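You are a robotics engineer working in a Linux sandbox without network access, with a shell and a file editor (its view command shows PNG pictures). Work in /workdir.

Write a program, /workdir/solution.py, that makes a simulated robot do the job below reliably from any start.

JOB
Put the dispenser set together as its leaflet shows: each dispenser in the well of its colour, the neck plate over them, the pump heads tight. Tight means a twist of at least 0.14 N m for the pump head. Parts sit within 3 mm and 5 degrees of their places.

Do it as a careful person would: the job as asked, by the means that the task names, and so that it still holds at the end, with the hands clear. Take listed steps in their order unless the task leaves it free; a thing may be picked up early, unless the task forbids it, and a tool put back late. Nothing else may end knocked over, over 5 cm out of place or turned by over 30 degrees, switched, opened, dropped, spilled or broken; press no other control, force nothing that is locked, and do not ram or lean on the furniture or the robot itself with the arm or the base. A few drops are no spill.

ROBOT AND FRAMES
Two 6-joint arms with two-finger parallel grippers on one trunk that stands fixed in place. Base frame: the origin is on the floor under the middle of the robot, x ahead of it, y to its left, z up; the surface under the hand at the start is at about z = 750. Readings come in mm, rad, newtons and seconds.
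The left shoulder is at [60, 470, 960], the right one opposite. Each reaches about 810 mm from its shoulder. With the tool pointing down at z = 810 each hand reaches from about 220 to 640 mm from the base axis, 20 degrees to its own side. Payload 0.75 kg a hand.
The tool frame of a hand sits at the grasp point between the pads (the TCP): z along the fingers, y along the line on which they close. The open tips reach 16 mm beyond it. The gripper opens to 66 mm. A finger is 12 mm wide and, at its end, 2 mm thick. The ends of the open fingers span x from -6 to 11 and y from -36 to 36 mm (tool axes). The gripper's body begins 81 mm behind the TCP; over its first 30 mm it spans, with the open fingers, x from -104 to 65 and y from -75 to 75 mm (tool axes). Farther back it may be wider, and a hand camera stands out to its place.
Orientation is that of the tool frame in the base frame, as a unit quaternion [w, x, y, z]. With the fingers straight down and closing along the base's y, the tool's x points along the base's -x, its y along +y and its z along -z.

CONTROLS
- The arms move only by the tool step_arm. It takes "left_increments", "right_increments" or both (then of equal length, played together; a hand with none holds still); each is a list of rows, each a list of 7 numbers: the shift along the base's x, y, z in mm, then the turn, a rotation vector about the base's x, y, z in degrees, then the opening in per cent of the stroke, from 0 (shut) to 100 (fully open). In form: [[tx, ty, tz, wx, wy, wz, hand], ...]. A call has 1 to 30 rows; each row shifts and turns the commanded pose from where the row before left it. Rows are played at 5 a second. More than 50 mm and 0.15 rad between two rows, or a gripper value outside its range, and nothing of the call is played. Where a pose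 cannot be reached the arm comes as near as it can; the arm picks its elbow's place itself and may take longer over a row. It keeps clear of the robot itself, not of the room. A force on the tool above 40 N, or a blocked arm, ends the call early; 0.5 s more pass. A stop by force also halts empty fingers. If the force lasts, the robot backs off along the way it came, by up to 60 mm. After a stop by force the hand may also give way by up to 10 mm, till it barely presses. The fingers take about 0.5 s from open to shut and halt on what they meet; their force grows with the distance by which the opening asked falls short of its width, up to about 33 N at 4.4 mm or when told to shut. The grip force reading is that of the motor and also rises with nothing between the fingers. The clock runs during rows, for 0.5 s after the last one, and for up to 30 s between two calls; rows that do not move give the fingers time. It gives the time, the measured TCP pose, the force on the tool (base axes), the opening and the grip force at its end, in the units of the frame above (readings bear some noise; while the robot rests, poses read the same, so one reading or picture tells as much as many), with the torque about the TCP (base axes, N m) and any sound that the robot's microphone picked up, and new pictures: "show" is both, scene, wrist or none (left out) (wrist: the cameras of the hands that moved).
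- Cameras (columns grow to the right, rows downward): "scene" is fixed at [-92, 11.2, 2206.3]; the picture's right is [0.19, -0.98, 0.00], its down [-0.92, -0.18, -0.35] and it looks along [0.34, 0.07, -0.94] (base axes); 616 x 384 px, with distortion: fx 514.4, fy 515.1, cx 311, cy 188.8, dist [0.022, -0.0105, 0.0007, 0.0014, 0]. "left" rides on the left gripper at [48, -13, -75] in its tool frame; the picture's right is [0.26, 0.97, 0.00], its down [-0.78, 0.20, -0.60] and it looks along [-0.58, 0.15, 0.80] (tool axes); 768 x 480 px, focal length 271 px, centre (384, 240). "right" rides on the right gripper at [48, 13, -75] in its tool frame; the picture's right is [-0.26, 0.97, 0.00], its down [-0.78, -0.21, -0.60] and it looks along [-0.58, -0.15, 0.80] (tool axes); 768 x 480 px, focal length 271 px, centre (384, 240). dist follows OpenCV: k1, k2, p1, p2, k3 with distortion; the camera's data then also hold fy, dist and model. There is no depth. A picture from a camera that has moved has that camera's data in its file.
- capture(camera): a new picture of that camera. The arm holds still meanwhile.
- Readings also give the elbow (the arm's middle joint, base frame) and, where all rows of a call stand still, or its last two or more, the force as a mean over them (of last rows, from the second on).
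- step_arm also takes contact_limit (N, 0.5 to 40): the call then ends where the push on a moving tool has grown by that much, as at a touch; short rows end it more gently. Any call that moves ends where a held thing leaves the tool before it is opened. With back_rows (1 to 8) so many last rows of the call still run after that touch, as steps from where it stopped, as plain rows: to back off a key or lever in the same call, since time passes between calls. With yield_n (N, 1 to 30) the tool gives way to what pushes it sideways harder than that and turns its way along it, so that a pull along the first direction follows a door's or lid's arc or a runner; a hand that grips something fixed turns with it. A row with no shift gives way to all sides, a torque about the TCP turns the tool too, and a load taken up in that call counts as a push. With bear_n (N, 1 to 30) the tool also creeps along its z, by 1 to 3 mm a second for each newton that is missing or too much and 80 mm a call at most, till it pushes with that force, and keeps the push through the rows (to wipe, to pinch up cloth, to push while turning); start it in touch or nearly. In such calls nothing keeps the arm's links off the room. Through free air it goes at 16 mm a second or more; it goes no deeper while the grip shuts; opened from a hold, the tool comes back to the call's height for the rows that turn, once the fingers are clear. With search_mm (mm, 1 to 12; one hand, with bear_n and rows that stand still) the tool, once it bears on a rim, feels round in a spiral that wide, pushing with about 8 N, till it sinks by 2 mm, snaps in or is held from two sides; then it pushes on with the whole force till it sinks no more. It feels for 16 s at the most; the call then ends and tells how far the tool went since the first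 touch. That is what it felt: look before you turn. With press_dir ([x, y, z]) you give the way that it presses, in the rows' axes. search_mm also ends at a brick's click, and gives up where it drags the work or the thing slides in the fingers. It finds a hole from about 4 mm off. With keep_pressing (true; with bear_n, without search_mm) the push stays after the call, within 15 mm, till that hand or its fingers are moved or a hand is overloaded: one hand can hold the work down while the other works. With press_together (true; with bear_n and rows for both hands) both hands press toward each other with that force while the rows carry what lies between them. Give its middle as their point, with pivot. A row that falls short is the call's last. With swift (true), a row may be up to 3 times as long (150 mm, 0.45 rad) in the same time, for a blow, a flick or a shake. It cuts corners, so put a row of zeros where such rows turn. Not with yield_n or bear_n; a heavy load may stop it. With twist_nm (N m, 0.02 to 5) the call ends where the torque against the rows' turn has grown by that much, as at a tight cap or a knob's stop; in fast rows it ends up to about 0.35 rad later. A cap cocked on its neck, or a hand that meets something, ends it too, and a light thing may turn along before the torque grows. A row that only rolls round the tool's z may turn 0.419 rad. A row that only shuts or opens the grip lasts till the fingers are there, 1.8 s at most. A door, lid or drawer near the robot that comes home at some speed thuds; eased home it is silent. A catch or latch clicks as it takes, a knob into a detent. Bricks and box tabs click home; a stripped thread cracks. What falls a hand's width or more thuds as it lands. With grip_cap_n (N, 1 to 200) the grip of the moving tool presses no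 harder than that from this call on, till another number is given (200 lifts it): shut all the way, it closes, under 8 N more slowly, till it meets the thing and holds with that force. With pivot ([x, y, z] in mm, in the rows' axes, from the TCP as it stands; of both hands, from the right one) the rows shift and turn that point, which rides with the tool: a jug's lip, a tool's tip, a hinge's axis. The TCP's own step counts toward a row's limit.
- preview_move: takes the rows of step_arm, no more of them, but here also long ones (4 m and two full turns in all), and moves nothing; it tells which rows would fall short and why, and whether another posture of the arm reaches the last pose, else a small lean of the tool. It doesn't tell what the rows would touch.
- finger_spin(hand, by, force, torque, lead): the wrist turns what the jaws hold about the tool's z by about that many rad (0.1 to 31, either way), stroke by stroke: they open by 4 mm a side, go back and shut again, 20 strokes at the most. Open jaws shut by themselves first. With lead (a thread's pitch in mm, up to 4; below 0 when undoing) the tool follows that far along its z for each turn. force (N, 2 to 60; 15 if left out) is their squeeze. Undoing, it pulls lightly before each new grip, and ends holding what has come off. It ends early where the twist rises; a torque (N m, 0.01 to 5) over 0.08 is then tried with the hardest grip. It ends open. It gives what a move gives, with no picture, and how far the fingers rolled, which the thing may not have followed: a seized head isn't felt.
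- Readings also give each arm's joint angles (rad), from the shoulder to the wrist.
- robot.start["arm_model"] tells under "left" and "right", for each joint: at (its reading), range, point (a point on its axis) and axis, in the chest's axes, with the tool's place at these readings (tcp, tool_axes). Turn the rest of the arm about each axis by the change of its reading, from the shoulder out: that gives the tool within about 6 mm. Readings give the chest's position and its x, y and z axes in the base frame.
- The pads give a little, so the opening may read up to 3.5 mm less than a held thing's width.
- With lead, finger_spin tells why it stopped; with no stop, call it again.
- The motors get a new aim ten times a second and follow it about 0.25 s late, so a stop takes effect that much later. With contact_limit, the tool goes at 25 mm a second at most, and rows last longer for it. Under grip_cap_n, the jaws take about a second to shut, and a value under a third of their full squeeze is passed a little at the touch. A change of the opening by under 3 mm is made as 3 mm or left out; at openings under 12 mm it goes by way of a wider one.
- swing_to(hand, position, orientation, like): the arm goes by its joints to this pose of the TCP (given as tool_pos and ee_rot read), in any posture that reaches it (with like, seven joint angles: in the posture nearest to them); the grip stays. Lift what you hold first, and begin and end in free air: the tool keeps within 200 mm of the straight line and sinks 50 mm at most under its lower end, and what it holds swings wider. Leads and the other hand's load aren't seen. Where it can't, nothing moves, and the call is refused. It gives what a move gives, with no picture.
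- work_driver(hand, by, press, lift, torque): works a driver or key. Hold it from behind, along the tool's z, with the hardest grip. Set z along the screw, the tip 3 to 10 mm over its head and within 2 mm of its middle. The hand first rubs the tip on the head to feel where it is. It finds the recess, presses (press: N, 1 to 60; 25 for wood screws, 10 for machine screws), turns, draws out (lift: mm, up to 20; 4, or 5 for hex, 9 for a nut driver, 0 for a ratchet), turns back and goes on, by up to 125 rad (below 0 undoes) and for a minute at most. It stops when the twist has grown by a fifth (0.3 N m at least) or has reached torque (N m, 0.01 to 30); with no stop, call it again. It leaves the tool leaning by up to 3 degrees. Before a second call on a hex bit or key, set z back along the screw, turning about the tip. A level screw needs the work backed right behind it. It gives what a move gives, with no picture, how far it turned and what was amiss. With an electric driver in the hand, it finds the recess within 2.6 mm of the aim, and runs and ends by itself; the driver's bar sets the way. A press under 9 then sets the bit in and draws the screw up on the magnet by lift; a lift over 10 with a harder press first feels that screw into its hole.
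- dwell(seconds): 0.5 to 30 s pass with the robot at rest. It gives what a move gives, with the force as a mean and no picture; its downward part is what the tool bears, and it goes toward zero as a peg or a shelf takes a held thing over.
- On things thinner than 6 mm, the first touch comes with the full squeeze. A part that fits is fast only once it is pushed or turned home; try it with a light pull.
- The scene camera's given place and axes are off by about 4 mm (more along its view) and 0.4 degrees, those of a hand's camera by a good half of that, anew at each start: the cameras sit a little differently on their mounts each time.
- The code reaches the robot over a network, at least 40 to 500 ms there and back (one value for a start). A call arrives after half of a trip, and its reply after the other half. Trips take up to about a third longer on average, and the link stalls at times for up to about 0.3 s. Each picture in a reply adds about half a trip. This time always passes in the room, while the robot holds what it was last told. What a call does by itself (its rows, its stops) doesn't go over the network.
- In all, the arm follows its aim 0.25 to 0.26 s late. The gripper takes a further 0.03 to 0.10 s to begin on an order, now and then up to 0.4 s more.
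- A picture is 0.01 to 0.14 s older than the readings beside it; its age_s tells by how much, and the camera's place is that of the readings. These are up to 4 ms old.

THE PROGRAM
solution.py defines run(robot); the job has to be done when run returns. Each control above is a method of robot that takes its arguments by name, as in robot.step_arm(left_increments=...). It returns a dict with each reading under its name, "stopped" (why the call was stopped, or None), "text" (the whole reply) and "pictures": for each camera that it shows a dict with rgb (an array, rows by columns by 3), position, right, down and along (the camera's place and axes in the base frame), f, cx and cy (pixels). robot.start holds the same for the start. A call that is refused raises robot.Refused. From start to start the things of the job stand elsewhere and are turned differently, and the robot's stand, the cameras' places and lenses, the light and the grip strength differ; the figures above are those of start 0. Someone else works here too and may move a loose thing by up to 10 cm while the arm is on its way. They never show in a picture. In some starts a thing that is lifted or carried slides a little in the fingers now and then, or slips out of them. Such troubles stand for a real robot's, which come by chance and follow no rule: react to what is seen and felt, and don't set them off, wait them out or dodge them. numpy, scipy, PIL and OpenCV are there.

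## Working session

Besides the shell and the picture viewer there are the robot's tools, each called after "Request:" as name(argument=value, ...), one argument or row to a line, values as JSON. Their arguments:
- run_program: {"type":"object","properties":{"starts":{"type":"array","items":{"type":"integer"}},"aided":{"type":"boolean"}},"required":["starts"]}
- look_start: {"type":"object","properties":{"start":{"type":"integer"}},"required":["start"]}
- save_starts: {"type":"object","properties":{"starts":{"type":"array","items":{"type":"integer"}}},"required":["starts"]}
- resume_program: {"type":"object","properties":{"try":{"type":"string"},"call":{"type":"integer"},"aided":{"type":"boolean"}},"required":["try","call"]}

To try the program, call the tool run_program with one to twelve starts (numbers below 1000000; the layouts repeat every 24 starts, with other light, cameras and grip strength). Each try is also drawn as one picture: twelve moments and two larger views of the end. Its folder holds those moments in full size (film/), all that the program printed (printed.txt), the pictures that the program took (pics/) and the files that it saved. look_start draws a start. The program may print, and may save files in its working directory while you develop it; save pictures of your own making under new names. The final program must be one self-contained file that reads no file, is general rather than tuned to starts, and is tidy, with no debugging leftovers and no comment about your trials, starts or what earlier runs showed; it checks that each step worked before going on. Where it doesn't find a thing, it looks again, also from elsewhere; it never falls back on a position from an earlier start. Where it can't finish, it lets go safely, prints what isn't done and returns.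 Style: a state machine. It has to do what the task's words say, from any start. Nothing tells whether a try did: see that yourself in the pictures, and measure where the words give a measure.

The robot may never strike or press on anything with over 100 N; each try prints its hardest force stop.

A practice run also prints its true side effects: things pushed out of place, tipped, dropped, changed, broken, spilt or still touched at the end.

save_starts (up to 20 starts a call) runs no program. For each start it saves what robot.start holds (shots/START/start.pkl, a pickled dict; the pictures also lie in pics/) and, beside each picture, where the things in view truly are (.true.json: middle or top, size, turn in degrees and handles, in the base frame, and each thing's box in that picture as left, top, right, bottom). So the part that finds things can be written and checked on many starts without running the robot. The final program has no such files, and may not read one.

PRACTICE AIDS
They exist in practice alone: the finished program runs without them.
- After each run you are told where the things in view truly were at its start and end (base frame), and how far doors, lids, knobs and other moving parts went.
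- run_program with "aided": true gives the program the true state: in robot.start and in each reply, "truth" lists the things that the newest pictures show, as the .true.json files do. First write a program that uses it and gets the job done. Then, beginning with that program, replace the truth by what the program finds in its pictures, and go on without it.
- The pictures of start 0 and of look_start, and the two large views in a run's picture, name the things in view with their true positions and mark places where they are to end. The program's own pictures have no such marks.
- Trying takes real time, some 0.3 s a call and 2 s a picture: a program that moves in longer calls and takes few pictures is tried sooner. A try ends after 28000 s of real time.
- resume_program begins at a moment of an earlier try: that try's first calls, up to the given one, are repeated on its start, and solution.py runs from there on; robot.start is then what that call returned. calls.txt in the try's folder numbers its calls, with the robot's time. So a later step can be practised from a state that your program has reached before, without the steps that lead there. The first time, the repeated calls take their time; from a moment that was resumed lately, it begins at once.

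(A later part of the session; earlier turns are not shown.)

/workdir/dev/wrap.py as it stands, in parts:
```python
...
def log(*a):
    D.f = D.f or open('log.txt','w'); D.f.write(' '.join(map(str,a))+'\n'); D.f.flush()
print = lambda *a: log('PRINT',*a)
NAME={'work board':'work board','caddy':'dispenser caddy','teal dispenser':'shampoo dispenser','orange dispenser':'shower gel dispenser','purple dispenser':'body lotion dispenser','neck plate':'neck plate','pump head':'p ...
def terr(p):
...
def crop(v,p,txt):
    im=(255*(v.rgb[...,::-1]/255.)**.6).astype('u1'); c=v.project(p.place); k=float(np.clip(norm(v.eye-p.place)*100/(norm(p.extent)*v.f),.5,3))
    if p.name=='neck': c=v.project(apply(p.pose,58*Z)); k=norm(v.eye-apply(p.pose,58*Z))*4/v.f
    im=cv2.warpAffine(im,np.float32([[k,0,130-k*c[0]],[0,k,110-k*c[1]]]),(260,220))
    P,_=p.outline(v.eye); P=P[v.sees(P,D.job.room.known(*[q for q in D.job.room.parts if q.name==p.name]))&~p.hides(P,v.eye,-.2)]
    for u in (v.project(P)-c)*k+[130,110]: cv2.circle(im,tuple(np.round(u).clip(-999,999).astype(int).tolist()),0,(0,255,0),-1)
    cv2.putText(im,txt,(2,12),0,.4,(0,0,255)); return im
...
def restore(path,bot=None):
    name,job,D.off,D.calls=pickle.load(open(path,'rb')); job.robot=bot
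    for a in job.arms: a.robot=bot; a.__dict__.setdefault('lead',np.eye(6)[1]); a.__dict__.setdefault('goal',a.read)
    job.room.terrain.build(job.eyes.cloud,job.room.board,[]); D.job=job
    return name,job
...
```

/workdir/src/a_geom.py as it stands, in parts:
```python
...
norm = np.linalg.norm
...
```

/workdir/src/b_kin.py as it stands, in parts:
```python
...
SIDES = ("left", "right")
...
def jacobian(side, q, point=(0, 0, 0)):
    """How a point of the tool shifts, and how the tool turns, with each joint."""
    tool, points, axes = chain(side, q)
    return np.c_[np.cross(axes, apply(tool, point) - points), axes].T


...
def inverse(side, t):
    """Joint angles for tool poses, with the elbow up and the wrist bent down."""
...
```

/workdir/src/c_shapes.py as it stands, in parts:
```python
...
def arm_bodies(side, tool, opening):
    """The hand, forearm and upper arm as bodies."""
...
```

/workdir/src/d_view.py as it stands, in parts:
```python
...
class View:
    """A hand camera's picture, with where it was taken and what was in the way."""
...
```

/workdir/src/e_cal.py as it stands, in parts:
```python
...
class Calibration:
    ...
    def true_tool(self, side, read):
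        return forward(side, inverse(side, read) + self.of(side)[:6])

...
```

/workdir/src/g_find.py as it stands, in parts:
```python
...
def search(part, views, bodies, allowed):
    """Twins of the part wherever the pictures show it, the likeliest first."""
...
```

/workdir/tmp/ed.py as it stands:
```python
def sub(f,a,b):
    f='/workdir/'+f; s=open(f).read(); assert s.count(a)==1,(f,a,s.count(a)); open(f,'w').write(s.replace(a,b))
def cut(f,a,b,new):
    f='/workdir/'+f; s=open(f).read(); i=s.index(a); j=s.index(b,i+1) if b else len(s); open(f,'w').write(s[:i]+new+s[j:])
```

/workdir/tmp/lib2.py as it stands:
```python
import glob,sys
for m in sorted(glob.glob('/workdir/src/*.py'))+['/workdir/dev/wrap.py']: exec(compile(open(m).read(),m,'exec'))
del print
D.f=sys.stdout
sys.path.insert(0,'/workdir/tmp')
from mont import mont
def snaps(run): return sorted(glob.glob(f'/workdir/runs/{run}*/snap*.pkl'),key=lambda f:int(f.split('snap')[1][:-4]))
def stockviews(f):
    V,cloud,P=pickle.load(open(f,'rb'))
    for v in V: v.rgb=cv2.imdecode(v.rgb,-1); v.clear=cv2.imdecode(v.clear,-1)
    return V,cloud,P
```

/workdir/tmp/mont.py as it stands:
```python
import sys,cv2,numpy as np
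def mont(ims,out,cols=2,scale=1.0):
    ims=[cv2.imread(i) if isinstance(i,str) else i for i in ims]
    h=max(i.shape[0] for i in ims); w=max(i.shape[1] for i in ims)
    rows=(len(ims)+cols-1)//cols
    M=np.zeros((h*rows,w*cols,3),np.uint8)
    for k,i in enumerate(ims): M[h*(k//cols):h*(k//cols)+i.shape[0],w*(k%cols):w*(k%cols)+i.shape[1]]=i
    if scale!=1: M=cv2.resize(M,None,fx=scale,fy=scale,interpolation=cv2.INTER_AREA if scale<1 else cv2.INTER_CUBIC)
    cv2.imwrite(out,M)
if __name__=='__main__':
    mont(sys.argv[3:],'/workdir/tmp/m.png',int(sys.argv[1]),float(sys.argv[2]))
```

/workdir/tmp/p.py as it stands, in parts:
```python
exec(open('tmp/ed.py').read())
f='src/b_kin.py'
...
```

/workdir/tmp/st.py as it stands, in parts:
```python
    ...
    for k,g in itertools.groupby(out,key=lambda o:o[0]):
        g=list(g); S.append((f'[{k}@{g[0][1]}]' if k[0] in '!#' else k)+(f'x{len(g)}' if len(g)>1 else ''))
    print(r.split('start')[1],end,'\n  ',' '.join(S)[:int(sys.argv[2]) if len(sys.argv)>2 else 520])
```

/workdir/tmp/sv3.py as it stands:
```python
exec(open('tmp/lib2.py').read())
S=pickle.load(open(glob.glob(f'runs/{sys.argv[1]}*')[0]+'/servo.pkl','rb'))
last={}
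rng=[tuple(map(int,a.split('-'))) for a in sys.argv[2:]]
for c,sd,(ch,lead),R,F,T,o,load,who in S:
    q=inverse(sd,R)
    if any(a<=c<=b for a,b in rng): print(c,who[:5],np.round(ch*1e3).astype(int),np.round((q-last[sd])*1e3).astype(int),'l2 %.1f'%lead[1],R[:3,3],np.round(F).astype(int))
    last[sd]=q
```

```bash
cd /workdir && cat > tmp/seg.sh <<'E'
#!/bin/sh
# seg.sh RUN CALL [nstates] : log lines from the state entered at CALL; repeated fits -> best only
awk -v c="$2" -v n="${3:-1}" '$1=="==" {if(on&&++k>=n) exit; if($4==c&&!on) on=1} on' /workdir/runs/$1/log.txt | grep -v "None hardest" | python3 -c "
import sys,re,itertools
for k,g in itertools.groupby(sys.stdin,key=lambda l:l.split(' q0')[0] if l.startswith('   fit') else l):
    g=list(g)
    if len(g)>3 and k.startswith('   fit'): g=[max(g,key=lambda l:l.split(' q0')[1][:3]).rstrip()+f' x{len(g)}']
    for l in g: print(re.sub(' +',' ',l.rstrip()).replace(' dispenser','')[:150])
"
E
python3 tmp/sv3.py 027_start53 202-208; tmp/seg.sh 027_start58 286;tmp/seg.sh 027_start58 554; tmp/seg.sh 027_start56 200; tmp/seg.sh 027_start56 342; grep -h -B1 "did not go down" runs/027*/log.txt | grep glide | sed 's/  */ /g' | cut -d' ' -f2-3,9- 
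```

```text
202 glide [ 3 16  0  6 -6 -2] [-1 27 -4  0  1  1] l2 1.0 [384.5 -36.4 871.3] [-6  9 -3]
203 glide [  2 -37   0   3  -4  -3] [  1 -10   4   3 -10  -3] l2 -0.5 [386.4 -37.5 876. ] [  8 -12  -2]
204 glide [ 3  0  0 -1  1  1] [ 1 -5  5  0 -4  1] l2 -0.2 [386.8 -37.4 877.5] [  8 -12  -2]
205 glide [ 1  0  0  2  2 -1] [ 2 -2  5  0 -1  3] l2 -0.1 [387.5 -36.1 877. ] [  8 -13  -2]
206 glide [  0  30   0   1 -13  -1] [  2   5 -10   2   1  -2] l2 1.0 [389.7 -36.5 877.4] [-6  7 -1]
207 glide [  2  -9 -10   1  10  -1] [  1   8 -21   1  16  -2] l2 0.1 [390.8 -36.7 879.1] [-6  7 -2]
208 glide [  0 -52   0   1  37  -6] [  0 -39  11   0  19  -4] l2 -1.0 [389.  -34.  898.2] [  7 -11  -2]
== lower call 286 sim 817.5 real 1035 cpu 113
 glide l 2mm to [465.4 186.7 887.1] calls 0 left 1.9 dF [0. 0. 0.] o43.5 #286
 fit measure_hold purple n2 q0.52 d[ 3.4 3.1 -0.1][ 6.9 -9.2 1.4] err[ 2. -0.1 1.2] tilt 0.5/0 z873.0 x28
 fit refit caddy n2 q0.63 d[ 4.2 2.4 -2.7][ 0.8 -1.4 0.7] err[ 3.6 1.6 -1.3] tilt 1.4/0 z779.0
 glide l 13mm to [466.9 187.4 876.3] calls 7 left 3.6 dF [ 1.3 -0.3 -2.1] o43.5 #295
 glide l 35mm to [466.9 187.4 837.8] calls 3 left 21.6 dF [ 3.1 -3.8 0.9] o43.5 #298
PRINT LOWER: the purple did not go down into its place
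== lower call 554 sim 1465.3 real 1796 cpu 145
 glide l 2mm to [463.2 183. 884.7] calls 0 left 1.7 dF [0. 0. 0.] o43.5 #554
 fit measure_hold purple n2 q0.57 d[ 0.3 -1. 4.8][-9.6 -6.6 0.1] err[ 0.1 -1.7 -0.1] tilt 0.9/1 z866.0 x28
 fit refit caddy n2 q0.63 d[-0.6 2.5 2.9][ 0.3 -0.9 -0. ] err[-0.1 -0.6 1.4] tilt 0.9/0 z779.0
 glide l 3mm to [463. 185.4 884.5] calls 7 left 2.5 dF [ 0.2 0. -0.8] o43.5 #563
 glide l 39mm to [463. 185.4 846. ] calls 4 left 27.2 dF [ 5.2 -3.6 9.5] o43.5 #567
PRINT LOWER: the purple did not go down into its place
== lower call 200 sim 517.6 real 873 cpu 114
 glide l 3mm to [431.7 15.1 889. ] calls 0 left 3.2 dF [0. 0. 0.] o43.4 #200
 fit measure_hold teal n2 q0.77 d[-0.4 -0.6 -1.2][-0.1 0.2 -0.1] err[-2.4 0.3 0.1] tilt 0.6/1 z868.0
 glide l 6mm to [432. 15.6 880.1] calls 3 left 0.9 dF [-4.7 3.7 -0.9] o43.4 #205
 glide l 39mm to [432. 15.6 841.6] calls 4 left 28.1 dF [-1.5 1. 7.4] o43.4 #209
PRINT LOWER: the teal did not go down into its place
== lower call 342 sim 884.4 real 1268 cpu 129
 glide l 4mm to [431.2 16.4 888.6] calls 3 left 9.2 dF [-12.6 19. -1.8] o43.4 #345
PRINT LOWER: the teal met something over its place
glide r 839.1] calls 3 left 29.5 dF [-2.4 -1.4 1.5] o43.8 #211
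glide l calls 3 left 33.4 dF [ 4.5 -3.1 -0.5] o43.8 #328
glide l calls 4 left 29.5 dF [ 0.5 -4.3 3.2] o43.6 #150
glide l ] calls 4 left 25.9 dF [-2.8 1.6 9.3] o43.6 #327
glide l calls 3 left 34.1 dF [ 2.6 -0.7 0.9] o43.6 #401
glide l calls 4 left 19.4 dF [ 3.1 -2.3 8.4] o41.4 #881
glide l calls 4 left 23.6 dF [-1.2 1.9 0.4] o43.4 #152
glide l calls 4 left 25.7 dF [-0.2 -1. 0.1] o43.6 #326
glide l calls 2 left 40.9 dF [-14.5 20. -0.4] o43.8 #207
glide l calls 3 left 30.0 dF [ 6.7 -9.1 11.3] o43.5 #337
glide l calls 4 left 27.7 dF [-1.8 -0.2 5.9] o43.6 #153
glide l calls 4 left 27.8 dF [-4.8 3.8 10.1] o43.6 #157
glide l calls 3 left 30.9 dF [-1.8 1.6 5.8] o43.6 #283
glide l calls 4 left 28.1 dF [-1.5 1. 7.4] o43.4 #209
glide l calls 4 left 28.0 dF [ 1.7 -1. -0.2] o43.4 #278
glide l calls 3 left 21.6 dF [ 3.1 -3.8 0.9] o43.5 #298
glide l calls 3 left 31.7 dF [-1.4 0.7 8.6] o43.5 #358
glide l calls 3 left 33.9 dF [-0.6 0.7 3.5] o43.5 #423
glide l ] calls 4 left 27.2 dF [ 5.2 -3.6 9.5] o43.5 #567
glide l calls 3 left 32.0 dF [-2.4 1.4 5.2] o43.5 #632
glide l calls 4 left 29.6 dF [-6.3 7.7 6.6] o43.4 #206
```

```bash
cd /workdir && sed -n 200,204p runs/027_start53/calls.txt | cut -c1-400; cat > tmp/a2.py <<'E'
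exec(open('/workdir/tmp/lib2.py').read())
S=pickle.load(open(f'/workdir/runs/027_start53/servo.pkl','rb'))
last=None;e=np.zeros(6)
for c,sd,(ch,lead),R,F,T,o,load,who in S:
    if sd!='left': continue
    q=inverse(sd,R); J=jacobian(sd,q); tau=-(J[:3].T@F/1000+J[3:].T@T)
    if 186<=c<=214:
        e+=ch-(q-last)
        print(c,who[:3],np.round(ch*1e3).astype(int)[:3],np.round((q-last)*1e3).astype(int)[:3],'e',np.round(e*1e3).astype(int),'tau',np.round(tau*100).astype(int),lead[1:3])
    last=q
E
python3 tmp/a2.py
```

```text
200 506.5 s capture
201 507.1 s capture
202 508.8 s step_arm
203 509.9 s step_arm
204 510.9 s step_arm
186 gli [ -2   0 -54] [  0   7 -41] e [ -2  -7 -13   1   2   0] tau [ -20 -179 -245   14 -114    0] [ 0.6 -1. ]
187 gli [ -1 -63   0] [  0 -33  -7] e [ -3 -37  -6   0  -2   3] tau [  -3 -186   -2    9   88   -2] [-1.  0.]
188 gli [ -1 -34   0] [  0 -30  -1] e [ -4 -41  -5   0  -7   3] tau [ -15 -257  -99   -1   50   -5] [-1.   0.2]
191 fol [  30 -713 -511] [  39 -707 -560] e [-13 -48  45  22 -32  -4] tau [-32   2 146 -17 169   0] [-1. -1.]
193 fol [-155  845   93] [-152  863   43] e [-16 -66  95  17 -49  -6] tau [   1 -226 -276   -9 -185   -1] [1. 1.]
194 gli [ 0 31  0] [ 0 29  0] e [-16 -64  95  15 -54  -3] tau [  -8  -65 -114   -6 -102    2] [1. 1.]
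195 gli [ 0  0 65] [-1  3 55] e [-16 -67 106  10 -59  -2] tau [-28   1 -10  -8 -18   2] [0.9 1. ]
196 gli [ 0 36  0] [-1 22 24] e [-15 -53  82   9 -37   0] tau [ 52  17   2  14 -13  -2] [ 1. -1.]
202 gli [ 3 16  0] [-1 27 -4] e [-12 -64  86  15 -45  -3] tau [ -15 -268 -324  -22 -206    3] [ 1.  -0.5]
203 gli [  2 -37   0] [  1 -10   4] e [-10 -92  82  15 -39  -3] tau [-29 -14 229   2 259  -5] [-0.5 -1. ]
204 gli [3 0 0] [ 1 -5  5] e [ -7 -87  77  14 -34  -2] tau [ -7 -43 224  10 268   2] [-0.2 -1. ]
205 gli [1 0 0] [ 2 -2  5] e [ -9 -85  73  16 -31  -6] tau [ -3  20 269  14 281   4] [-0.1 -1. ]
206 gli [ 0 30  0] [  2   5 -10] e [-11 -59  83  15 -45  -6] tau [  86 -116 -214   22 -173    0] [1.  0.6]
207 gli [  2  -9 -10] [  1   8 -21] e [-10 -76  94  16 -51  -5] tau [  76 -178 -251    3 -179   -3] [ 0.1 -1. ]
208 gli [  0 -52   0] [  0 -39  11] e [-10 -89  82  17 -33  -7] tau [  8  -7 231  10 271  -1] [-1. -1.]
209 gli [  0 -37   0] [  2 -32   1] e [-11 -95  81  19 -40 -10] tau [  58 -175   15   23  121    3] [-1. -1.]
210 gli [ -1 -42   0] [  0 -34 -15] e [ -13 -103   96   18  -52   -4] tau [ -19 -200  -35  -17   85   -3] [-1.  1.]
211 gli [  0 -40   0] [  0 -45   8] e [-13 -98  89  16 -46  -8] tau [  -3 -198  -38  -13   83   -5] [-1.  -0.2]
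212 gli [  1   0 -79] [  0  -6 -77] e [-12 -92  86  15 -44  -6] tau [  57 -205 -115   13   -4    0] [-0.7 -1. ]
213 fol [  625 -1205  1327] [  624 -1229  1308] e [-11 -68 105  15 -45  -8] tau [ 29  -3 134  25 104  -3] [-1.  1.]
```

```bash
cd /workdir && cat > tmp/a3.py <<'E'
exec(open('/workdir/tmp/lib2.py').read())
np.set_printoptions(precision=2)
A=[]
for r in range(48,60):
    S=pickle.load(open(f'/workdir/runs/027_start{r}/servo.pkl','rb'))
    last={}
    for c,sd,(ch,lead),R,F,T,o,load,who in S:
        q=inverse(sd,R); J=jacobian(sd,q); tau=-(J[:3].T@F/1000)
        if sd in last and who=='glide': A.append(np.r_[r,sd=='left',c,q,ch,q-last[sd][0],lead,last[sd][1],tau,last[sd][2]])
        last[sd]=q,lead,tau
A=np.array(A); np.save('/workdir/tmp/A.npy',A)
q,ch,mv,l1,l0,t1,t0=[A[:,3+6*i:9+6*i] for i in range(7)]
for lo,hi in [(0,.5),(.5,.6),(.6,.7),(.7,.8),(.8,1),(1,1.4),(1.4,3)]:
    m=(q[:,2]>lo)&(q[:,2]<hi)&(ch[:,2]==0)&(abs(ch[:,1])>.01)
    if m.sum()>3: print(lo,hi,m.sum(),'q3 moved rms',1e3*mv[m,2].std(),'slope',np.polyfit(ch[m,1],mv[m,2],1)[0],'dtau3/dq2',np.polyfit(ch[m,1],(t1-t0)[m,2],1)[0],(t1-t0)[m,2].std())
for r in range(48,60):
  for s in (1,):
    m=(A[:,0]==r)&(A[:,1]==s)
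    print(r,[np.round([np.median(t1[m&(sg*mv[:,j]>.012),j]) for sg in(1,-1)]+[np.std(t1[m&(mv[:,j]>.012),j])],2).tolist() for j in range(3)])
E
python3 tmp/a3.py
```

```text
0.5 0.6 5 q3 moved rms 12.67788330460249 slope 0.968416295210772 dtau3/dq2 -141.56239550811563 2.1643978778055715
0.6 0.7 36 q3 moved rms 8.330911698615443 slope 0.03541373441371352 dtau3/dq2 -15.918856764465684 2.7184648559190743
0.7 0.8 81 q3 moved rms 8.36029758348304 slope 0.020033610311993057 dtau3/dq2 -23.837687565600632 1.881143119451721
0.8 1 234 q3 moved rms 6.819080418911787 slope 0.030621176834175177 dtau3/dq2 -15.137061545970678 1.6985805162908216
1 1.4 260 q3 moved rms 4.572238969051405 slope 0.02931455844217547 dtau3/dq2 -11.023256894186515 1.254446283891394
1.4 3 423 q3 moved rms 2.9481320947925793 slope 0.0006892616164740992 dtau3/dq2 -1.655716157226869 0.7984646154415845
48 [[-0.17, nan, 0.51], [0.34, -1.28, 0.82], [0.67, -1.14, 1.2]]
49 [[0.2, 0.42, 0.26], [0.72, -1.32, 0.77], [0.87, -1.1, 0.62]]
50 [[0.06, 0.11, 0.23], [0.26, -1.66, 0.57], [0.84, -1.26, 0.57]]
51 [[-0.66, 0.18, 0.18], [0.45, -1.37, 0.91], [1.42, -0.86, 1.84]]
52 [[0.21, -0.2, 0.29], [0.41, -1.36, 1.02], [0.77, -1.52, 1.03]]
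53 [[-0.07, 0.11, 0.11], [0.46, -1.02, 0.9], [0.94, -1.3, 1.1]]
54 [[nan, nan, nan], [0.16, -1.25, 0.66], [0.82, -0.91, 0.95]]
55 [[-0.42, 0.37, 0.32], [0.52, -1.36, 0.72], [1.07, -1.15, 0.95]]
56 [[nan, nan, nan], [0.49, -1.59, 0.98], [1.24, -1.38, 1.62]]
57 [[-0.46, -0.17, 0.28], [0.31, -0.98, 0.71], [0.66, -1.18, 0.66]]
58 [[0.19, 0.05, 0.11], [0.53, -1.65, 0.78], [0.86, -1.23, 1.05]]
59 [[0.29, nan, 0.22], [0.09, -1.45, 0.94], [1.34, -1.25, 0.94]]
numpy/_core/fromnumeric.py:3860: RuntimeWarning: Mean of empty slice.
  return _methods._mean(a, axis=axis, dtype=dtype,
numpy/_core/_methods.py:144: RuntimeWarning: invalid value encountered in scalar divide
  ret = ret.dtype.type(ret / rcount)
numpy/_core/_methods.py:222: RuntimeWarning: Degrees of freedom <= 0 for slice
  ret = _var(a, axis=axis, dtype=dtype, out=out, ddof=ddof,
numpy/_core/_methods.py:180: RuntimeWarning: invalid value encountered in divide
  arrmean = um.true_divide(arrmean, div, out=arrmean,
numpy/_core/_methods.py:214: RuntimeWarning: invalid value encountered in scalar divide
  ret = ret.dtype.type(ret / rcount)
```

```bash
cd /workdir && grep "plan" runs/027_start49/log.txt | grep caddy | head -3; tmp/seg.sh 027_start49 484; python3 tmp/sv3.py 027_start49 483-490; grep "plan" runs/027_start55/log.txt | grep caddy | cut -c1-150;  tmp/seg.sh 027_start55 490; python3 tmp/sv3.py 027_start55 490-497; tmp/seg.sh 027_start51 967
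```

```text
  plan 0.5 right caddy merit -22 w58/66 from [501.2  23.7 779.4] tilt 28 to [401.   86.4 777.9] tilt 28 at [56.1 -0.  21.4]
  plan 0.5 right caddy merit -27 w58/66 from [501.9  25.  778.8] tilt 17 to [398.8  89.2 777.8] tilt 17 at [70.2  0.  19.5]
  plan 3.0 right caddy merit -23 w58/66 from [502.3  25.  778.7] tilt 18 to [396.6  79.7 777.7] tilt 18 at [72.4  0.  21.2]
== slide call 484 sim 963.3 real 1341 cpu 137
 glide r 124mm to [381.9 34. 800.5] calls 2 left 123.3 dF [-0.2 0.5 0.9] o57.8 #486
 glide r 50mm to [482. -51.8 845.4] calls 4 left 0.8 dF [10.1 8.4 -1.9] o65.9 #491
 glide r 60mm to [482.1 -52.5 905.1] calls 3 left 1.6 dF [-6.3 -5.4 -1.4] o65.9 #494
 fit refit caddy n2 q0.71 d[0.6 0.3 0.2][ 0.1 -1.3 0.2] err[ 0.9 0.4 -0.1] tilt 1.2/0 z779.0
PRINT SLIDE: the set did not slide all the way
483 glide [  9  35 -35  -8  -6  15] [  9  34 -32  -5  -5  12] l2 1.0 [487.4 -28.7 804.3] [-6 -4  1]
484 grip [0 0 0 0 0 0] [ 0  3 -6 -3  7  4] l2 0.9 [487.3 -28.5 804.1] [-6 -6  3]
485 glide [ 16   0   0 -12  12  31] [  2  -1   0 -10   0   7] l2 0.9 [487.1 -28.4 804.2] [-3 -5  3]
486 glide [-13  -1   0   0  -8 -21] [ 1  2 -4 -4  4  5] l2 0.8 [487.1 -28.3 804.1] [-7 -6  4]
487 grip [0 0 0 0 0 0] [-1  0  0  2  1 -3] l2 0.7 [487.1 -28.4 804.1] [-3 -3  0]
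488 glide [ -7 -61  32   0  12  -5] [  0 -30  16  -6   8   3] l2 -1.0 [485.8 -29.9 816. ] [ 7  6 -5]
489 glide [-13 -41  40   6  10 -10] [-13 -42  44   2   4 -14] l2 -1.0 [484.7 -40.2 825.8] [ 7  5 -3]
490 glide [ -6 -33  21   3  17   1] [ -7 -33  18   4  19   4] l2 -1.0 [483.3 -45.1 838.2] [ 7  6 -2]
  plan 3.0 left caddy merit -12 w58/66 from [518.4 121.3 772.7] tilt 38 to [375.5  92.1 773.4] tilt 38 at [-79.1  -0.   11.7]
  plan 3.0 left caddy merit -14 w58/66 from [522.4 122.8 774.2] tilt 30 to [376.4  90.2 773.4] tilt 30 at [-75.2  -0.   13.2]
  plan 3.0 left caddy merit -12 w58/66 from [517.9 121.9 776.1] tilt 31 to [376.4  89.8 774.9] tilt 31 at [-74.3  -0.   15.1]
  plan 3.0 left caddy merit -12 w58/66 from [503.  124.2 776.5] tilt 45 to [414.4 126.  774.7] tilt 45 at [-83.   -0.   12.4]
  plan 3.0 left caddy merit -12 w58/66 from [503.8 124.7 775.2] tilt 39 to [405.1 124.1 774.7] tilt 39 at [-76.7  -0.   14.3]
  plan 3.0 left caddy merit -12 w58/66 from [482.1 131.8 775. ] tilt 46 to [395.5 113.4 774.6] tilt 46 at [-85.2   0.    6.8]
  plan 3.0 left caddy merit -10 w58/66 from [481.4 132.7 774.5] tilt 35 to [430.9 146.7 773.6] tilt 35 at [-81.9  -0.   11.7]
== slide call 490 sim 1079.9 real 1552 cpu 132
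 glide l 130mm to [371.8 164.7 787.6] calls 2 left 129.0 dF [ 1.7 -1.7 1.5] o57.8 #492
 glide l 50mm to [492. 216.9 831.3] calls 4 left 0.9 dF [10. -4.7 -4.2] o66.0 #497
 glide l 62mm to [478.1 224.4 891.3] calls 3 left 0.6 dF [ 0.7 -0.3 -0.1] o66.0 #500
 fit refit caddy n2 q0.67 d[2. 0.6 2.2][ 1.3 -4.4 0. ] err[1.2 0.1 1. ] tilt 3.3/0 z779.0
PRINT SLIDE: the set did not slide all the way
490 grip [0 0 0 0 0 0] [  1   0   2 -11  -2  12] l2 1.0 [501.7 190.2 795.2] [-7  5  4]
491 glide [ -6   0   0  21  41 -12] [  1   2  -9  14  19 -23] l2 0.8 [500.7 190.  795.7] [ 3 -3  0]
492 glide [  7   2  -9  -7 -19 -11] [-1  1 -2  4  0 -5] l2 0.9 [500.9 189.9 795.5] [-5  3  6]
493 grip [0 0 0 0 0 0] [0 0 0 2 0 0] l2 0.9 [500.8 190.  795.3] [-6  3  2]
494 glide [ 12 -50   0  40  45 -28] [  8 -24  -1  43  42 -33] l2 -1.0 [498.  195.  804.8] [ 1 -1 -4]
495 glide [ 14 -41  42 -23 -11  23] [ 18 -39  27 -25   0  28] l2 -1.0 [499.5 201.7 818.4] [ 6 -2 -2]
496 glide [  8 -34  21  25  17 -19] [  4 -38  28  24   0 -24] l2 -1.0 [495.8 207.9 827.8] [ 5 -2 -3]
497 glide [ 15 -25   0  15  40  -5] [ 15 -26   3  12  41   1] l2 -1.0 [493.7 213.7 838.8] [ 4 -2 -2]
== slide call 967 sim 2655.0 real 2893 cpu 193
 glide l 93mm to [455.5 201.8 789.3] calls 11 left 2.8 dF [14. -9.9 1.6] o58.8 #978
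 glide l 50mm to [457.9 230.2 831.3] calls 2 left 49.2 dF [ 4.1 -1. -0.3] o66.1 #981
 glide l 135mm to [444.9 212. 922.5] calls 6 left 1.1 dF [-8.1 3.1 -5.3] o66.1 #987
 fit refit caddy n2 q0.40 d[ 0.5 -0.7 -2.9][-3.8 2.9 5.3] err[ 3.9 -1.2 -1.4] tilt 4.8/0 z779.0
PRINT SLIDE: the caddy is not where it was
```

```bash
cd /workdir && tmp/seg.sh 027_start51 477; tmp/seg.sh 027_start51 528;tmp/seg.sh 027_start51 246 1; tmp/seg.sh 027_start57 330;  tmp/seg.sh 027_start57 407; tmp/seg.sh 027_start57 444; ls runs/027_start51/pics | sed -n '1,4p'; ls runs/027_start51/pics | wc -l; cat tmp/mont.py; cat runs/027_start51/pics/$(ls runs/027_start51/pics | grep json | sed -n 50p) | head -c 700
```

```text
== choose call 477 sim 1237.0 real 1602 cpu 124
 plan 3.0 left neck plate merit 38 w42/56 from [448.8 108.4 761.7] tilt 33 to [533.9 75.6 858.8] tilt 33 at [34.6 -0. 11.6]
== choose call 528 sim 1397.2 real 1744 cpu 132
 plan 3.0 left neck plate merit 39 w42/62 from [448.9 109.3 761.8] tilt 10 to [532.7 75.5 858.2] tilt 10 at [83.3 -0. 13.4]
== lift call 246 sim 586.7 real 923 cpu 98
 glide l 45mm to [583. 258.6 876.4] calls 4 left 3.5 dF [ 0.9 -0.4 -3.4] o44.5 #250
 fit measure_hold teal n1 q0.32 d[-2.6 -5.4 -3.8][-0.7 -0.8 0.4] err[ -9. -20.7 41.6] tilt 25.6/4 z817.0 x28
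PRINT LIFT: the teal does not lie in the fingers as it should
== choose call 330 sim 723.2 real 1072 cpu 121
 plan 3.0 left neck plate merit 44 w42/62 from [275.7 -64.2 760.7] tilt 4 to [420.2 69.5 856.3] tilt 5 at [ 4.6 -0. 13.5]
== lower call 407 sim 941.4 real 1273 cpu 135
 glide l 2mm to [419.5 65.6 909.4] calls 0 left 1.7 dF [0. 0. 0.] o41.2 #407
 fit measure_hold neck plate n2 q0.42 d[ 0.1 0.1 -0.3][ 4.6 -0.5 -0.3] err[12.2 56.4 4.8] tilt 4.5/5 z891.0 x28
PRINT LOWER: the neck plate does not lie in the fingers as it should
== choose call 444 sim 1050.2 real 1424 cpu 141
000_left.json
000_left.png
000_right.json
000_right.png
574
import sys,cv2,numpy as np
def mont(ims,out,cols=2,scale=1.0):
    ims=[cv2.imread(i) if isinstance(i,str) else i for i in ims]
    h=max(i.shape[0] for i in ims); w=max(i.shape[1] for i in ims)
    rows=(len(ims)+cols-1)//cols
    M=np.zeros((h*rows,w*cols,3),np.uint8)
    for k,i in enumerate(ims): M[h*(k//cols):h*(k//cols)+i.shape[0],w*(k%cols):w*(k%cols)+i.shape[1]]=i
    if scale!=1: M=cv2.resize(M,None,fx=scale,fy=scale,interpolation=cv2.INTER_AREA if scale<1 else cv2.INTER_CUBIC)
    cv2.imwrite(out,M)
if __name__=='__main__':
    mont(sys.argv[3:],'/workdir/tmp/m.png',int(sys.argv[1]),float(sys.argv[2]))
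{"position": [227.9, 58.9, 991.2], "right": [0.126, 0.9821, -0.1404], "down": [0.3672, 0.0853, 0.9262], "along": [0.9216, -0.1683, -0.3498], "f": 270.7, "cx": 384.0, "cy": 240.0, "age_s": 0.077}
```

```bash
cd /workdir && ls runs/027_start51/pics | grep png | sed -n '1,8p;150,153p' | tr '\n' ' '; grep -c capture runs/027_start51/calls.txt; head -8 runs/027_start51/calls.txt; sed -i 's/if(on&&++k>=n) exit; if(\$4==c&&!on) on=1/if(on\&\&$4!=c\&\&++k>=n) exit; if($4==c\&\&!on) on=1/' tmp/seg.sh; tmp/seg.sh 027_start51 477; tmp/seg.sh 027_start51 528; tmp/seg.sh 027_start57 330;  tmp/seg.sh 027_start57 444
```

```text
000_left.png 000_right.png 000_scene.png 001_left.png 002_right.png 010_left.png 013_left.png 016_left.png 536_left.png 546_left.png 548_left.png 551_left.png 284
1 0.2 s capture
2 0.8 s capture
3 2.5 s step_arm
4 4.2 s step_arm
5 7.6 s step_arm
6 14.5 s step_arm
7 18.1 s step_arm
8 18.5 s capture
== choose call 477 sim 1237.0 real 1602 cpu 124
 plan 3.0 left neck plate merit 38 w42/56 from [448.8 108.4 761.7] tilt 33 to [533.9 75.6 858.8] tilt 33 at [34.6 -0. 11.6]
== pick call 477 sim 1237.0 real 1603 cpu 126
 glide r 3mm to [ 270. -400. 1080.] calls 0 left 3.3 dF [0. 0. 0.] o66.1 #479
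 glide r 3mm to [ 270. -400. 1080.] calls 0 left 3.3 dF [0. 0. 0.] o66.1 #479
 fit refit neck plate n2 q0.49 d[ 0. 1. -0.3][-0.2 0.8 -0.3] err[-3.8 57.5 -0.5] tilt 0.4/0 z762.0
PRINT PICK: the neck plate is not where it was
== choose call 528 sim 1397.2 real 1744 cpu 132
 plan 3.0 left neck plate merit 39 w42/62 from [448.9 109.3 761.8] tilt 10 to [532.7 75.5 858.2] tilt 10 at [83.3 -0. 13.4]
== pick call 528 sim 1397.2 real 1746 cpu 133
 glide r 3mm to [ 270. -400. 1080.] calls 0 left 3.4 dF [0. 0. 0.] o66.1 #529
 glide r 3mm to [ 270. -400. 1080.] calls 0 left 3.4 dF [0. 0. 0.] o66.1 #529
 fit refit neck plate n2 q0.53 d[-0.7 -0.6 -0.4][-0.1 0.1 -0. ] err[-4.4 56.8 -0.5] tilt 0.4/0 z762.0
 glide l 2mm to [440.4 200.4 823.8] calls 0 left 1.7 dF [0. 0. 0.] o61.6 #536
 glide l 2mm to [440.4 200.4 823.8] calls 0 left 1.7 dF [0. 0. 0.] o61.6 #536
 fit confirm neck plate n1 q0.11 d[-0.8 3.7 -0. ][ 0. -0.1 -3. ] err[-5.2 60.5 -0.6] tilt 0.5/0 z762.0
PRINT PICK: the neck plate has been moved
== choose call 330 sim 723.2 real 1072 cpu 121
 plan 3.0 left neck plate merit 44 w42/62 from [275.7 -64.2 760.7] tilt 4 to [420.2 69.5 856.3] tilt 5 at [ 4.6 -0. 13.5]
== pick call 330 sim 723.2 real 1075 cpu 123
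 glide r 2mm to [ 270. -400. 1080.] calls 0 left 2.2 dF [0. 0. 0.] o66.0 #332
 glide r 2mm to [ 270. -400. 1080.] calls 0 left 2.2 dF [0. 0. 0.] o66.0 #332
 fit refit neck plate n2 q0.47 d[ 0.2 -0.2 0.2][ 0.3 1.5 -0.9] err[-58.2 0.1 0.2] tilt 2.1/0 z762.0
PRINT PICK: the neck plate is not where it was
== choose call 444 sim 1050.2 real 1424 cpu 141
== lift call 444 sim 1050.2 real 1424 cpu 141
 glide l 45mm to [ 270.3 399.7 1129.6] calls 4 left 1.1 dF [-5.5 3. -4.7] o41.2 #448
 fit measure_hold neck plate n1 q0.43 d[1.7 0.5 5.1][0.1 4.6 0.2] err[-53. -0.1 7.9] tilt 11.5/13 z1103.0 x28
PRINT LIFT: the neck plate does not lie in the fingers as it should
```

```bash
cd /workdir && cat > tmp/qs.py <<'E'
import sys,re,itertools,glob,numpy as np,collections
R=collections.defaultdict(list)
for f in sorted(glob.glob(f'/workdir/runs/{sys.argv[1]}*/log.txt')):
    for k,g in itertools.groupby(open(f),key=lambda l:l.split(' q0')[0] if l.startswith('   fit') else l):
        if k.startswith('=='): call=k.split()[3]
        if k.startswith('   fit'):
            l=max(g,key=lambda l:l.split(' q0')[1][:3]); m=re.search(r'q(0\.\d+).*err\[(.*?)\]',l)
            if m:
                e=np.linalg.norm(np.array(m[2].split(),float)); w=k.split()
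                R[w[1],w[-2],e<5].append((float(m[1]),f[-10:-8]+'@'+call))
for k in sorted(R):
    v=sorted(R[k]); print(k,len(v),np.percentile([a for a,b in v],[10,50,90]).round(2),v[:5] if k[2] else v[-5:])
E
python3 tmp/qs.py 027 | tr -d "'"
cat >> tmp/lib2.py <<'E'
import json
def load(run,call):
    f=[s for s in snaps(run) if int(s.split('snap')[1][:-4])<=call][-1]
    return restore(f)[1]
def pics(run,a,b,job):
    d=glob.glob(f'/workdir/runs/{run}*')[0]; S=pickle.load(open(d+'/servo.pkl','rb')); V=[]; cal=job.eyes.calibration
    for c in range(a,b+1):
        for sd in SIDES:
            f=f'{d}/pics/{c:03d}_{sd}'
            if os.path.exists(f+'.png'):
                p=json.load(open(f+'.json')); p['rgb']=cv2.imread(f+'.png')[...,::-1].copy()
                me,ot=[[s for s in S if s[0]<=c and (s[1]==sd)==k][-1:] for k in (True,False)]
                if not me or not ot: continue
                me,ot=me[0],ot[0]
                V.append(View(sd,p,me[3],me[6],arm_bodies(ot[1],cal.true_tool(ot[1],ot[3]),ot[6]),cal)); V[-1].call=c
    return V
def show(V,parts,cols=6,scale=1): mont([crop(v,p,f'{v.call}') for p in parts for v in V],'/workdir/tmp/m.jpg',cols,scale)
def full(V,cols=2,scale=.8): mont([(255*(v.rgb[...,::-1]/255.)**.7).astype('u1') for v in V],'/workdir/tmp/m.jpg',cols,scale)
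E
cat > tmp/a4.py <<'E'
exec(open('/workdir/tmp/lib2.py').read())
job=load('027_start51',246); V=pics('027_start51',225,252,job); A=V[-2:]
job=load('027_start58',286); V=pics('027_start58',286,289,job)
full(A+V)
E
python3 tmp/a4.py; tmp/seg.sh 027_start51 222 2 | head -20; grep -n "plan\b" runs/027_start51/log.txt | head -6
```

```text
(confirm, dispenser, np.True_) 39 [0.67 0.76 0.82] [(0.59, 50@286), (0.65, 58@708), (0.66, 58@527), (0.67, 51@220), (0.67, 52@111)]
(confirm, head, np.False_) 8 [0.5  0.6  0.67] [(0.59, 55@1138), (0.62, 53@1249), (0.63, 55@1138), (0.67, 53@1003), (0.67, 55@1138)]
(confirm, head, np.True_) 32 [0.58 0.68 0.73] [(0.55, 50@705), (0.56, 53@729), (0.57, 50@705), (0.58, 55@1395), (0.59, 55@973)]
(confirm, plate, np.False_) 7 [0.31 0.49 0.62] [(0.48, 57@1056), (0.49, 57@1111), (0.5, 57@814), (0.62, 57@378), (0.63, 57@591)]
(confirm, plate, np.True_) 6 [0.71 0.76 0.8 ] [(0.7, 51@840), (0.72, 53@460), (0.75, 48@525), (0.78, 49@382), (0.8, 50@482)]
(measure_hold, dispenser, np.False_) 6 [0.34 0.44 0.55] [(0.37, 55@1579), (0.44, 51@288), (0.44, 51@327), (0.48, 48@437), (0.63, 59@248)]
(measure_hold, dispenser, np.True_) 119 [0.57 0.7  0.78] [(0.47, 58@411), (0.48, 58@411), (0.51, 58@349), (0.52, 58@286), (0.55, 50@265)]
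(measure_hold, head, np.False_) 2 [0.55 0.59 0.63] [(0.54, 50@558), (0.64, 50@558)]
(measure_hold, head, np.True_) 37 [0.56 0.62 0.69] [(0.49, 53@918), (0.52, 55@910), (0.53, 53@535), (0.55, 55@1093), (0.56, 49@438)]
(measure_hold, plate, np.False_) 16 [0.4  0.44 0.54] [(0.49, 57@605), (0.49, 57@881), (0.5, 57@394), (0.58, 51@786), (0.61, 51@865)]
(measure_hold, plate, np.True_) 14 [0.62 0.65 0.75] [(0.58, 48@552), (0.62, 50@512), (0.62, 51@865), (0.62, 51@915), (0.63, 48@539)]
(refit, board, np.False_) 1 [0.75 0.75 0.75] [(0.75, 56@7)]
(refit, board, np.True_) 3 [0.56 0.57 0.57] [(0.56, 54@321), (0.57, 54@397), (0.57, 54@435)]
(refit, caddy, np.False_) 5 [0.46 0.5  0.61] [(0.45, 49@1050), (0.48, 49@1034), (0.5, 53@1158), (0.57, 53@1158), (0.63, 55@473)]
(refit, caddy, np.True_) 101 [0.55 0.65 0.75] [(0.0, 48@552), (0.4, 51@967), (0.45, 51@994), (0.47, 58@737), (0.49, 50@754)]
(refit, dispenser, np.False_) 5 [0.28 0.33 0.37] [(0.27, 51@378), (0.3, 51@994), (0.33, 52@387), (0.34, 55@1590), (0.39, 55@1590)]
(refit, dispenser, np.True_) 188 [0.55 0.69 0.77] [(0.4, 51@994), (0.43, 54@321), (0.46, 49@1092), (0.48, 49@1050), (0.5, 49@1092)]
(refit, head, np.False_) 9 [0.17 0.58 0.63] [(0.58, 55@1487), (0.59, 50@661), (0.59, 53@1090), (0.62, 53@1050), (0.67, 55@1561)]
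(refit, head, np.True_) 126 [0.6  0.71 0.78] [(0.49, 53@940), (0.49, 53@940), (0.5, 53@940), (0.51, 50@581), (0.55, 50@581)]
(refit, plate, np.False_) 40 [0.46 0.52 0.58] [(0.58, 51@684), (0.59, 57@814), (0.6, 51@772), (0.64, 57@378), (0.64, 57@378)]
(refit, plate, np.True_) 28 [0.67 0.75 0.8 ] [(0.37, 51@994), (0.65, 58@488), (0.66, 53@460), (0.68, 49@1012), (0.68, 53@460)]
22:  plan 3.0 left purple dispenser merit 51 w44/64 from [500.9 315.7 813.7] tilt 45 to [531.7  16.9 821.9] tilt 46 at [ 0.   0.3 17.7]
35:  replan 3.0 left purple dispenser merit 22 w44/44 from [497.3 313.1 857.9] tilt 47 to [531.7  16.9 821.9] tilt 46 at [-0.3 -1.1 16.9]
50:  plan 3.0 left orange dispenser merit 52 w44/64 from [441.4 187.5 813.9] tilt 19 to [532.9  75.3 821.2] tilt 19 at [-0.  -4.3 14.9]
63:  replan 3.0 left orange dispenser merit 22 w44/44 from [441.4 187.4 858.1] tilt 19 to [532.9  75.3 821.2] tilt 19 at [ 0.5 -3.  13.9]
79:  plan 3.0 left teal dispenser merit 53 w44/64 from [583.2 263.2 813.4] tilt 5 to [533.6 133.1 821.7] tilt 4 at [-3.7  0.  15.4]
254:  plan 3.0 left teal dispenser merit 52 w44/64 from [582.6 270.4 814.1] tilt 3 to [533.4 132.5 821.6] tilt 4 at [ 3.7 -0.  16.5]
```

View /workdir/tmp/m.jpg

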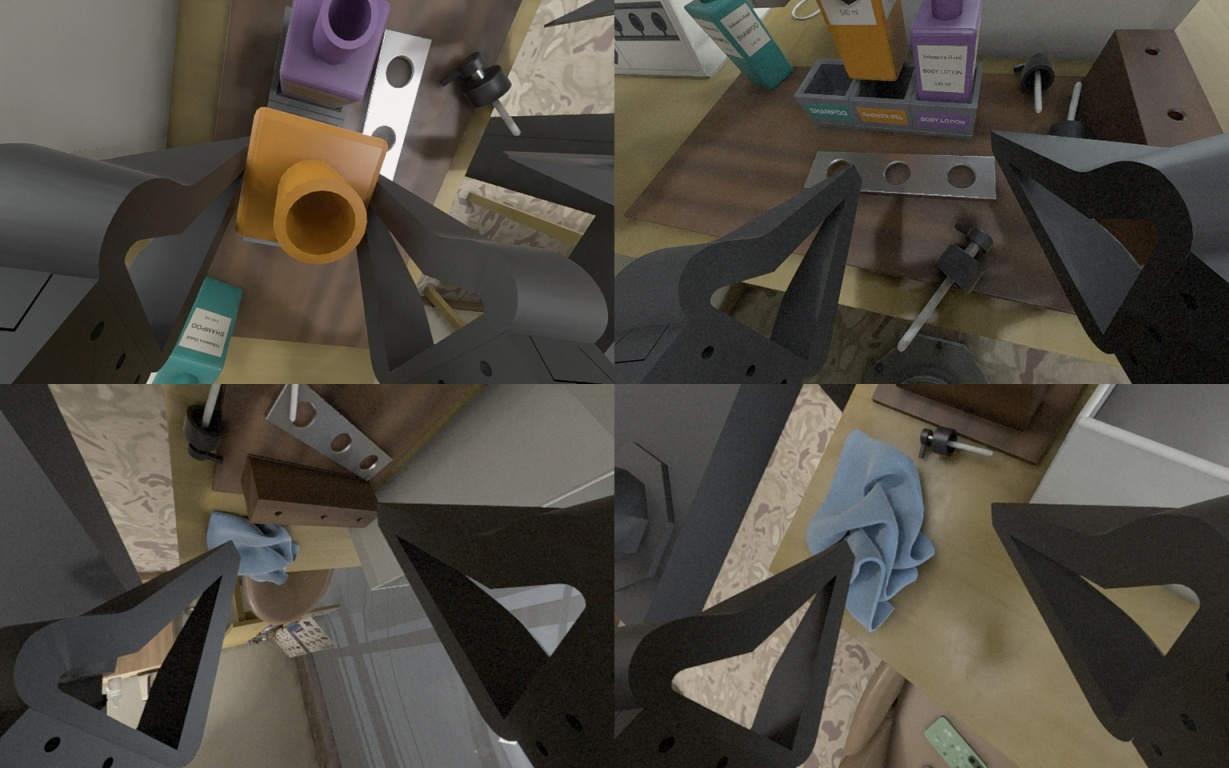

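```bash
cd /workdir && python3 - <<'E'
exec(open('tmp/ed.py').read())
cut('tmp/lib2.py','def pics(','def show(','''def pics(run,a,b,job):
    d=glob.glob(f'/workdir/runs/{run}*')[0]; S=pickle.load(open(d+'/servo.pkl','rb')); V=[]; cal=job.eyes.calibration
    C=[int(l.split()[0]) for l in open(d+'/calls.txt') if 'capture' in l]
    Fs=sorted([f[:-4] for f in glob.glob(d+'/pics/*.png') if '/000_' not in f and 'scene' not in f],key=lambda f:int(f.split('/')[-1].split('_')[0]))
    for c,f in zip(C[::-1],Fs[::-1]):
        if a<=c<=b:
            sd=f.split('_')[-1]
            p=json.load(open(f+'.json')); p['rgb']=cv2.imread(f+'.png')[...,::-1].copy()
            me,ot=[[s for s in S if s[0]<=c and (s[1]==sd)==k][-1:] for k in (True,False)]
            if not me or not ot: continue
            me,ot=me[0],ot[0]
            V.append(View(sd,p,me[3],me[6],arm_bodies(ot[1],cal.true_tool(ot[1],ot[3]),ot[6]),cal)); V[-1].call=c
    return V[::-1]
''')
E
cat > tmp/a4.py <<'E'
exec(open('/workdir/tmp/lib2.py').read())
job=load('027_start51',246); V=pics('027_start51',225,252,job); A=V[-2:]
job=load('027_start58',286); V=pics('027_start58',286,289,job)
full(A+V)
E
python3 tmp/a4.py; tmp/seg.sh 027_start51 220 1 | head -20; python3 tmp/sv3.py 027_start51 240-250
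```

```text
== choose call 220 sim 527.7 real 878 cpu 95
 plan 3.0 left teal merit 53 w44/64 from [583.2 263.2 813.4] tilt 5 to [533.6 133.1 821.7] tilt 4 at [-3.7 0. 15.4]
== pick call 220 sim 527.7 real 881 cpu 96
 glide r 2mm to [ 270. -400. 1080.] calls 0 left 2.0 dF [0. 0. 0.] o66.1 #222
 glide r 2mm to [ 270. -400. 1080.] calls 0 left 2.0 dF [0. 0. 0.] o66.1 #222
 fit refit teal n2 q0.73 d[-0.1 -0.3 0.2][-0.5 -0.1 0.3] err[-2.6 0.1 -0.3] tilt 0.1/0 z814.0
 glide l 2mm to [581.1 255.8 908.9] calls 0 left 1.7 dF [0. 0. 0.] o65.8 #230
 glide l 31mm to [581.1 255.8 878.9] calls 3 left 1.6 dF [ 2.4 -1.2 0.4] o65.8 #233
 fit confirm teal n1 q0.67 d[-0.6 0.5 0.6][ 0.2 0.1 -0.6] err[-3.2 0.6 0.3] tilt 0.3/0 z814.0
 fit refit teal n3 q0.69 d[-0.1 0. 0. ][-0.1 -0.2 -0.1] err[-2.7 0.1 -0.2] tilt 0.1/0 z814.0
 glide l 49mm to [581.9 259.4 829.1] calls 11 left 2.5 dF [ 9.6 -3.6 -1.7] o65.8 #245
240 glide [-3  0  0  5 -2 -4] [-2  2 -1  4 -2 -3] l2 0.8 [586.2 250.3 826.2] [ 3 -1  1]
241 glide [  0 -23   0  -2   3   1] [ 0  1 -3  0 13  0] l2 -0.5 [584.5 251.1 826.3] [ 3 -1 -2]
242 glide [ 0 -9  0 -2 -7  0] [ 0 -2  3 -4 -7  0] l2 -0.9 [584.9 250.  826.4] [ 2 -1 -2]
243 glide [ 0 -5  0  1 -1  1] [  0 -10   2   2  -8  -1] l2 -0.6 [587.1 249.1 831.7] [ 7 -4 -2]
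244 glide [0 9 0 0 3 1] [ 0  0  0 -2  0  0] l2 -0.1 [587.  248.9 831.7] [ 4 -2 -2]
245 glide [  0  -9   2  -1 -10  -2] [-1 -1  1  2 -1 -1] l2 -0.6 [586.9 249.  831.7] [ 3 -1 -2]
246 grip [0 0 0 0 0 0] [ 0  0 -1  0  1  0] l2 -0.6 [586.9 248.9 831.9] [ 1 -1  0]
247 glide [  0 -23   0  -1  21   3] [-1 -9 -7  0 22  0] l2 -1.0 [585.5 249.2 839. ] [ 4 -2 -4]
248 glide [  1 -25   0  -1  13   4] [  1 -26  -5  -2  12   6] l2 -1.0 [587.3 248.6 855.1] [10 -3 -4]
249 glide [  0   0 -44   1  47   1] [  0  -4 -27   0  35   0] l2 -0.8 [587.5 248.7 865.3] [ 2 -1 -5]
250 glide [  0   0 -39   1  49   3] [  0  -8 -34   0  44   0] l2 -0.3 [587.7 248.7 880.3] [ 2 -1 -3]
```

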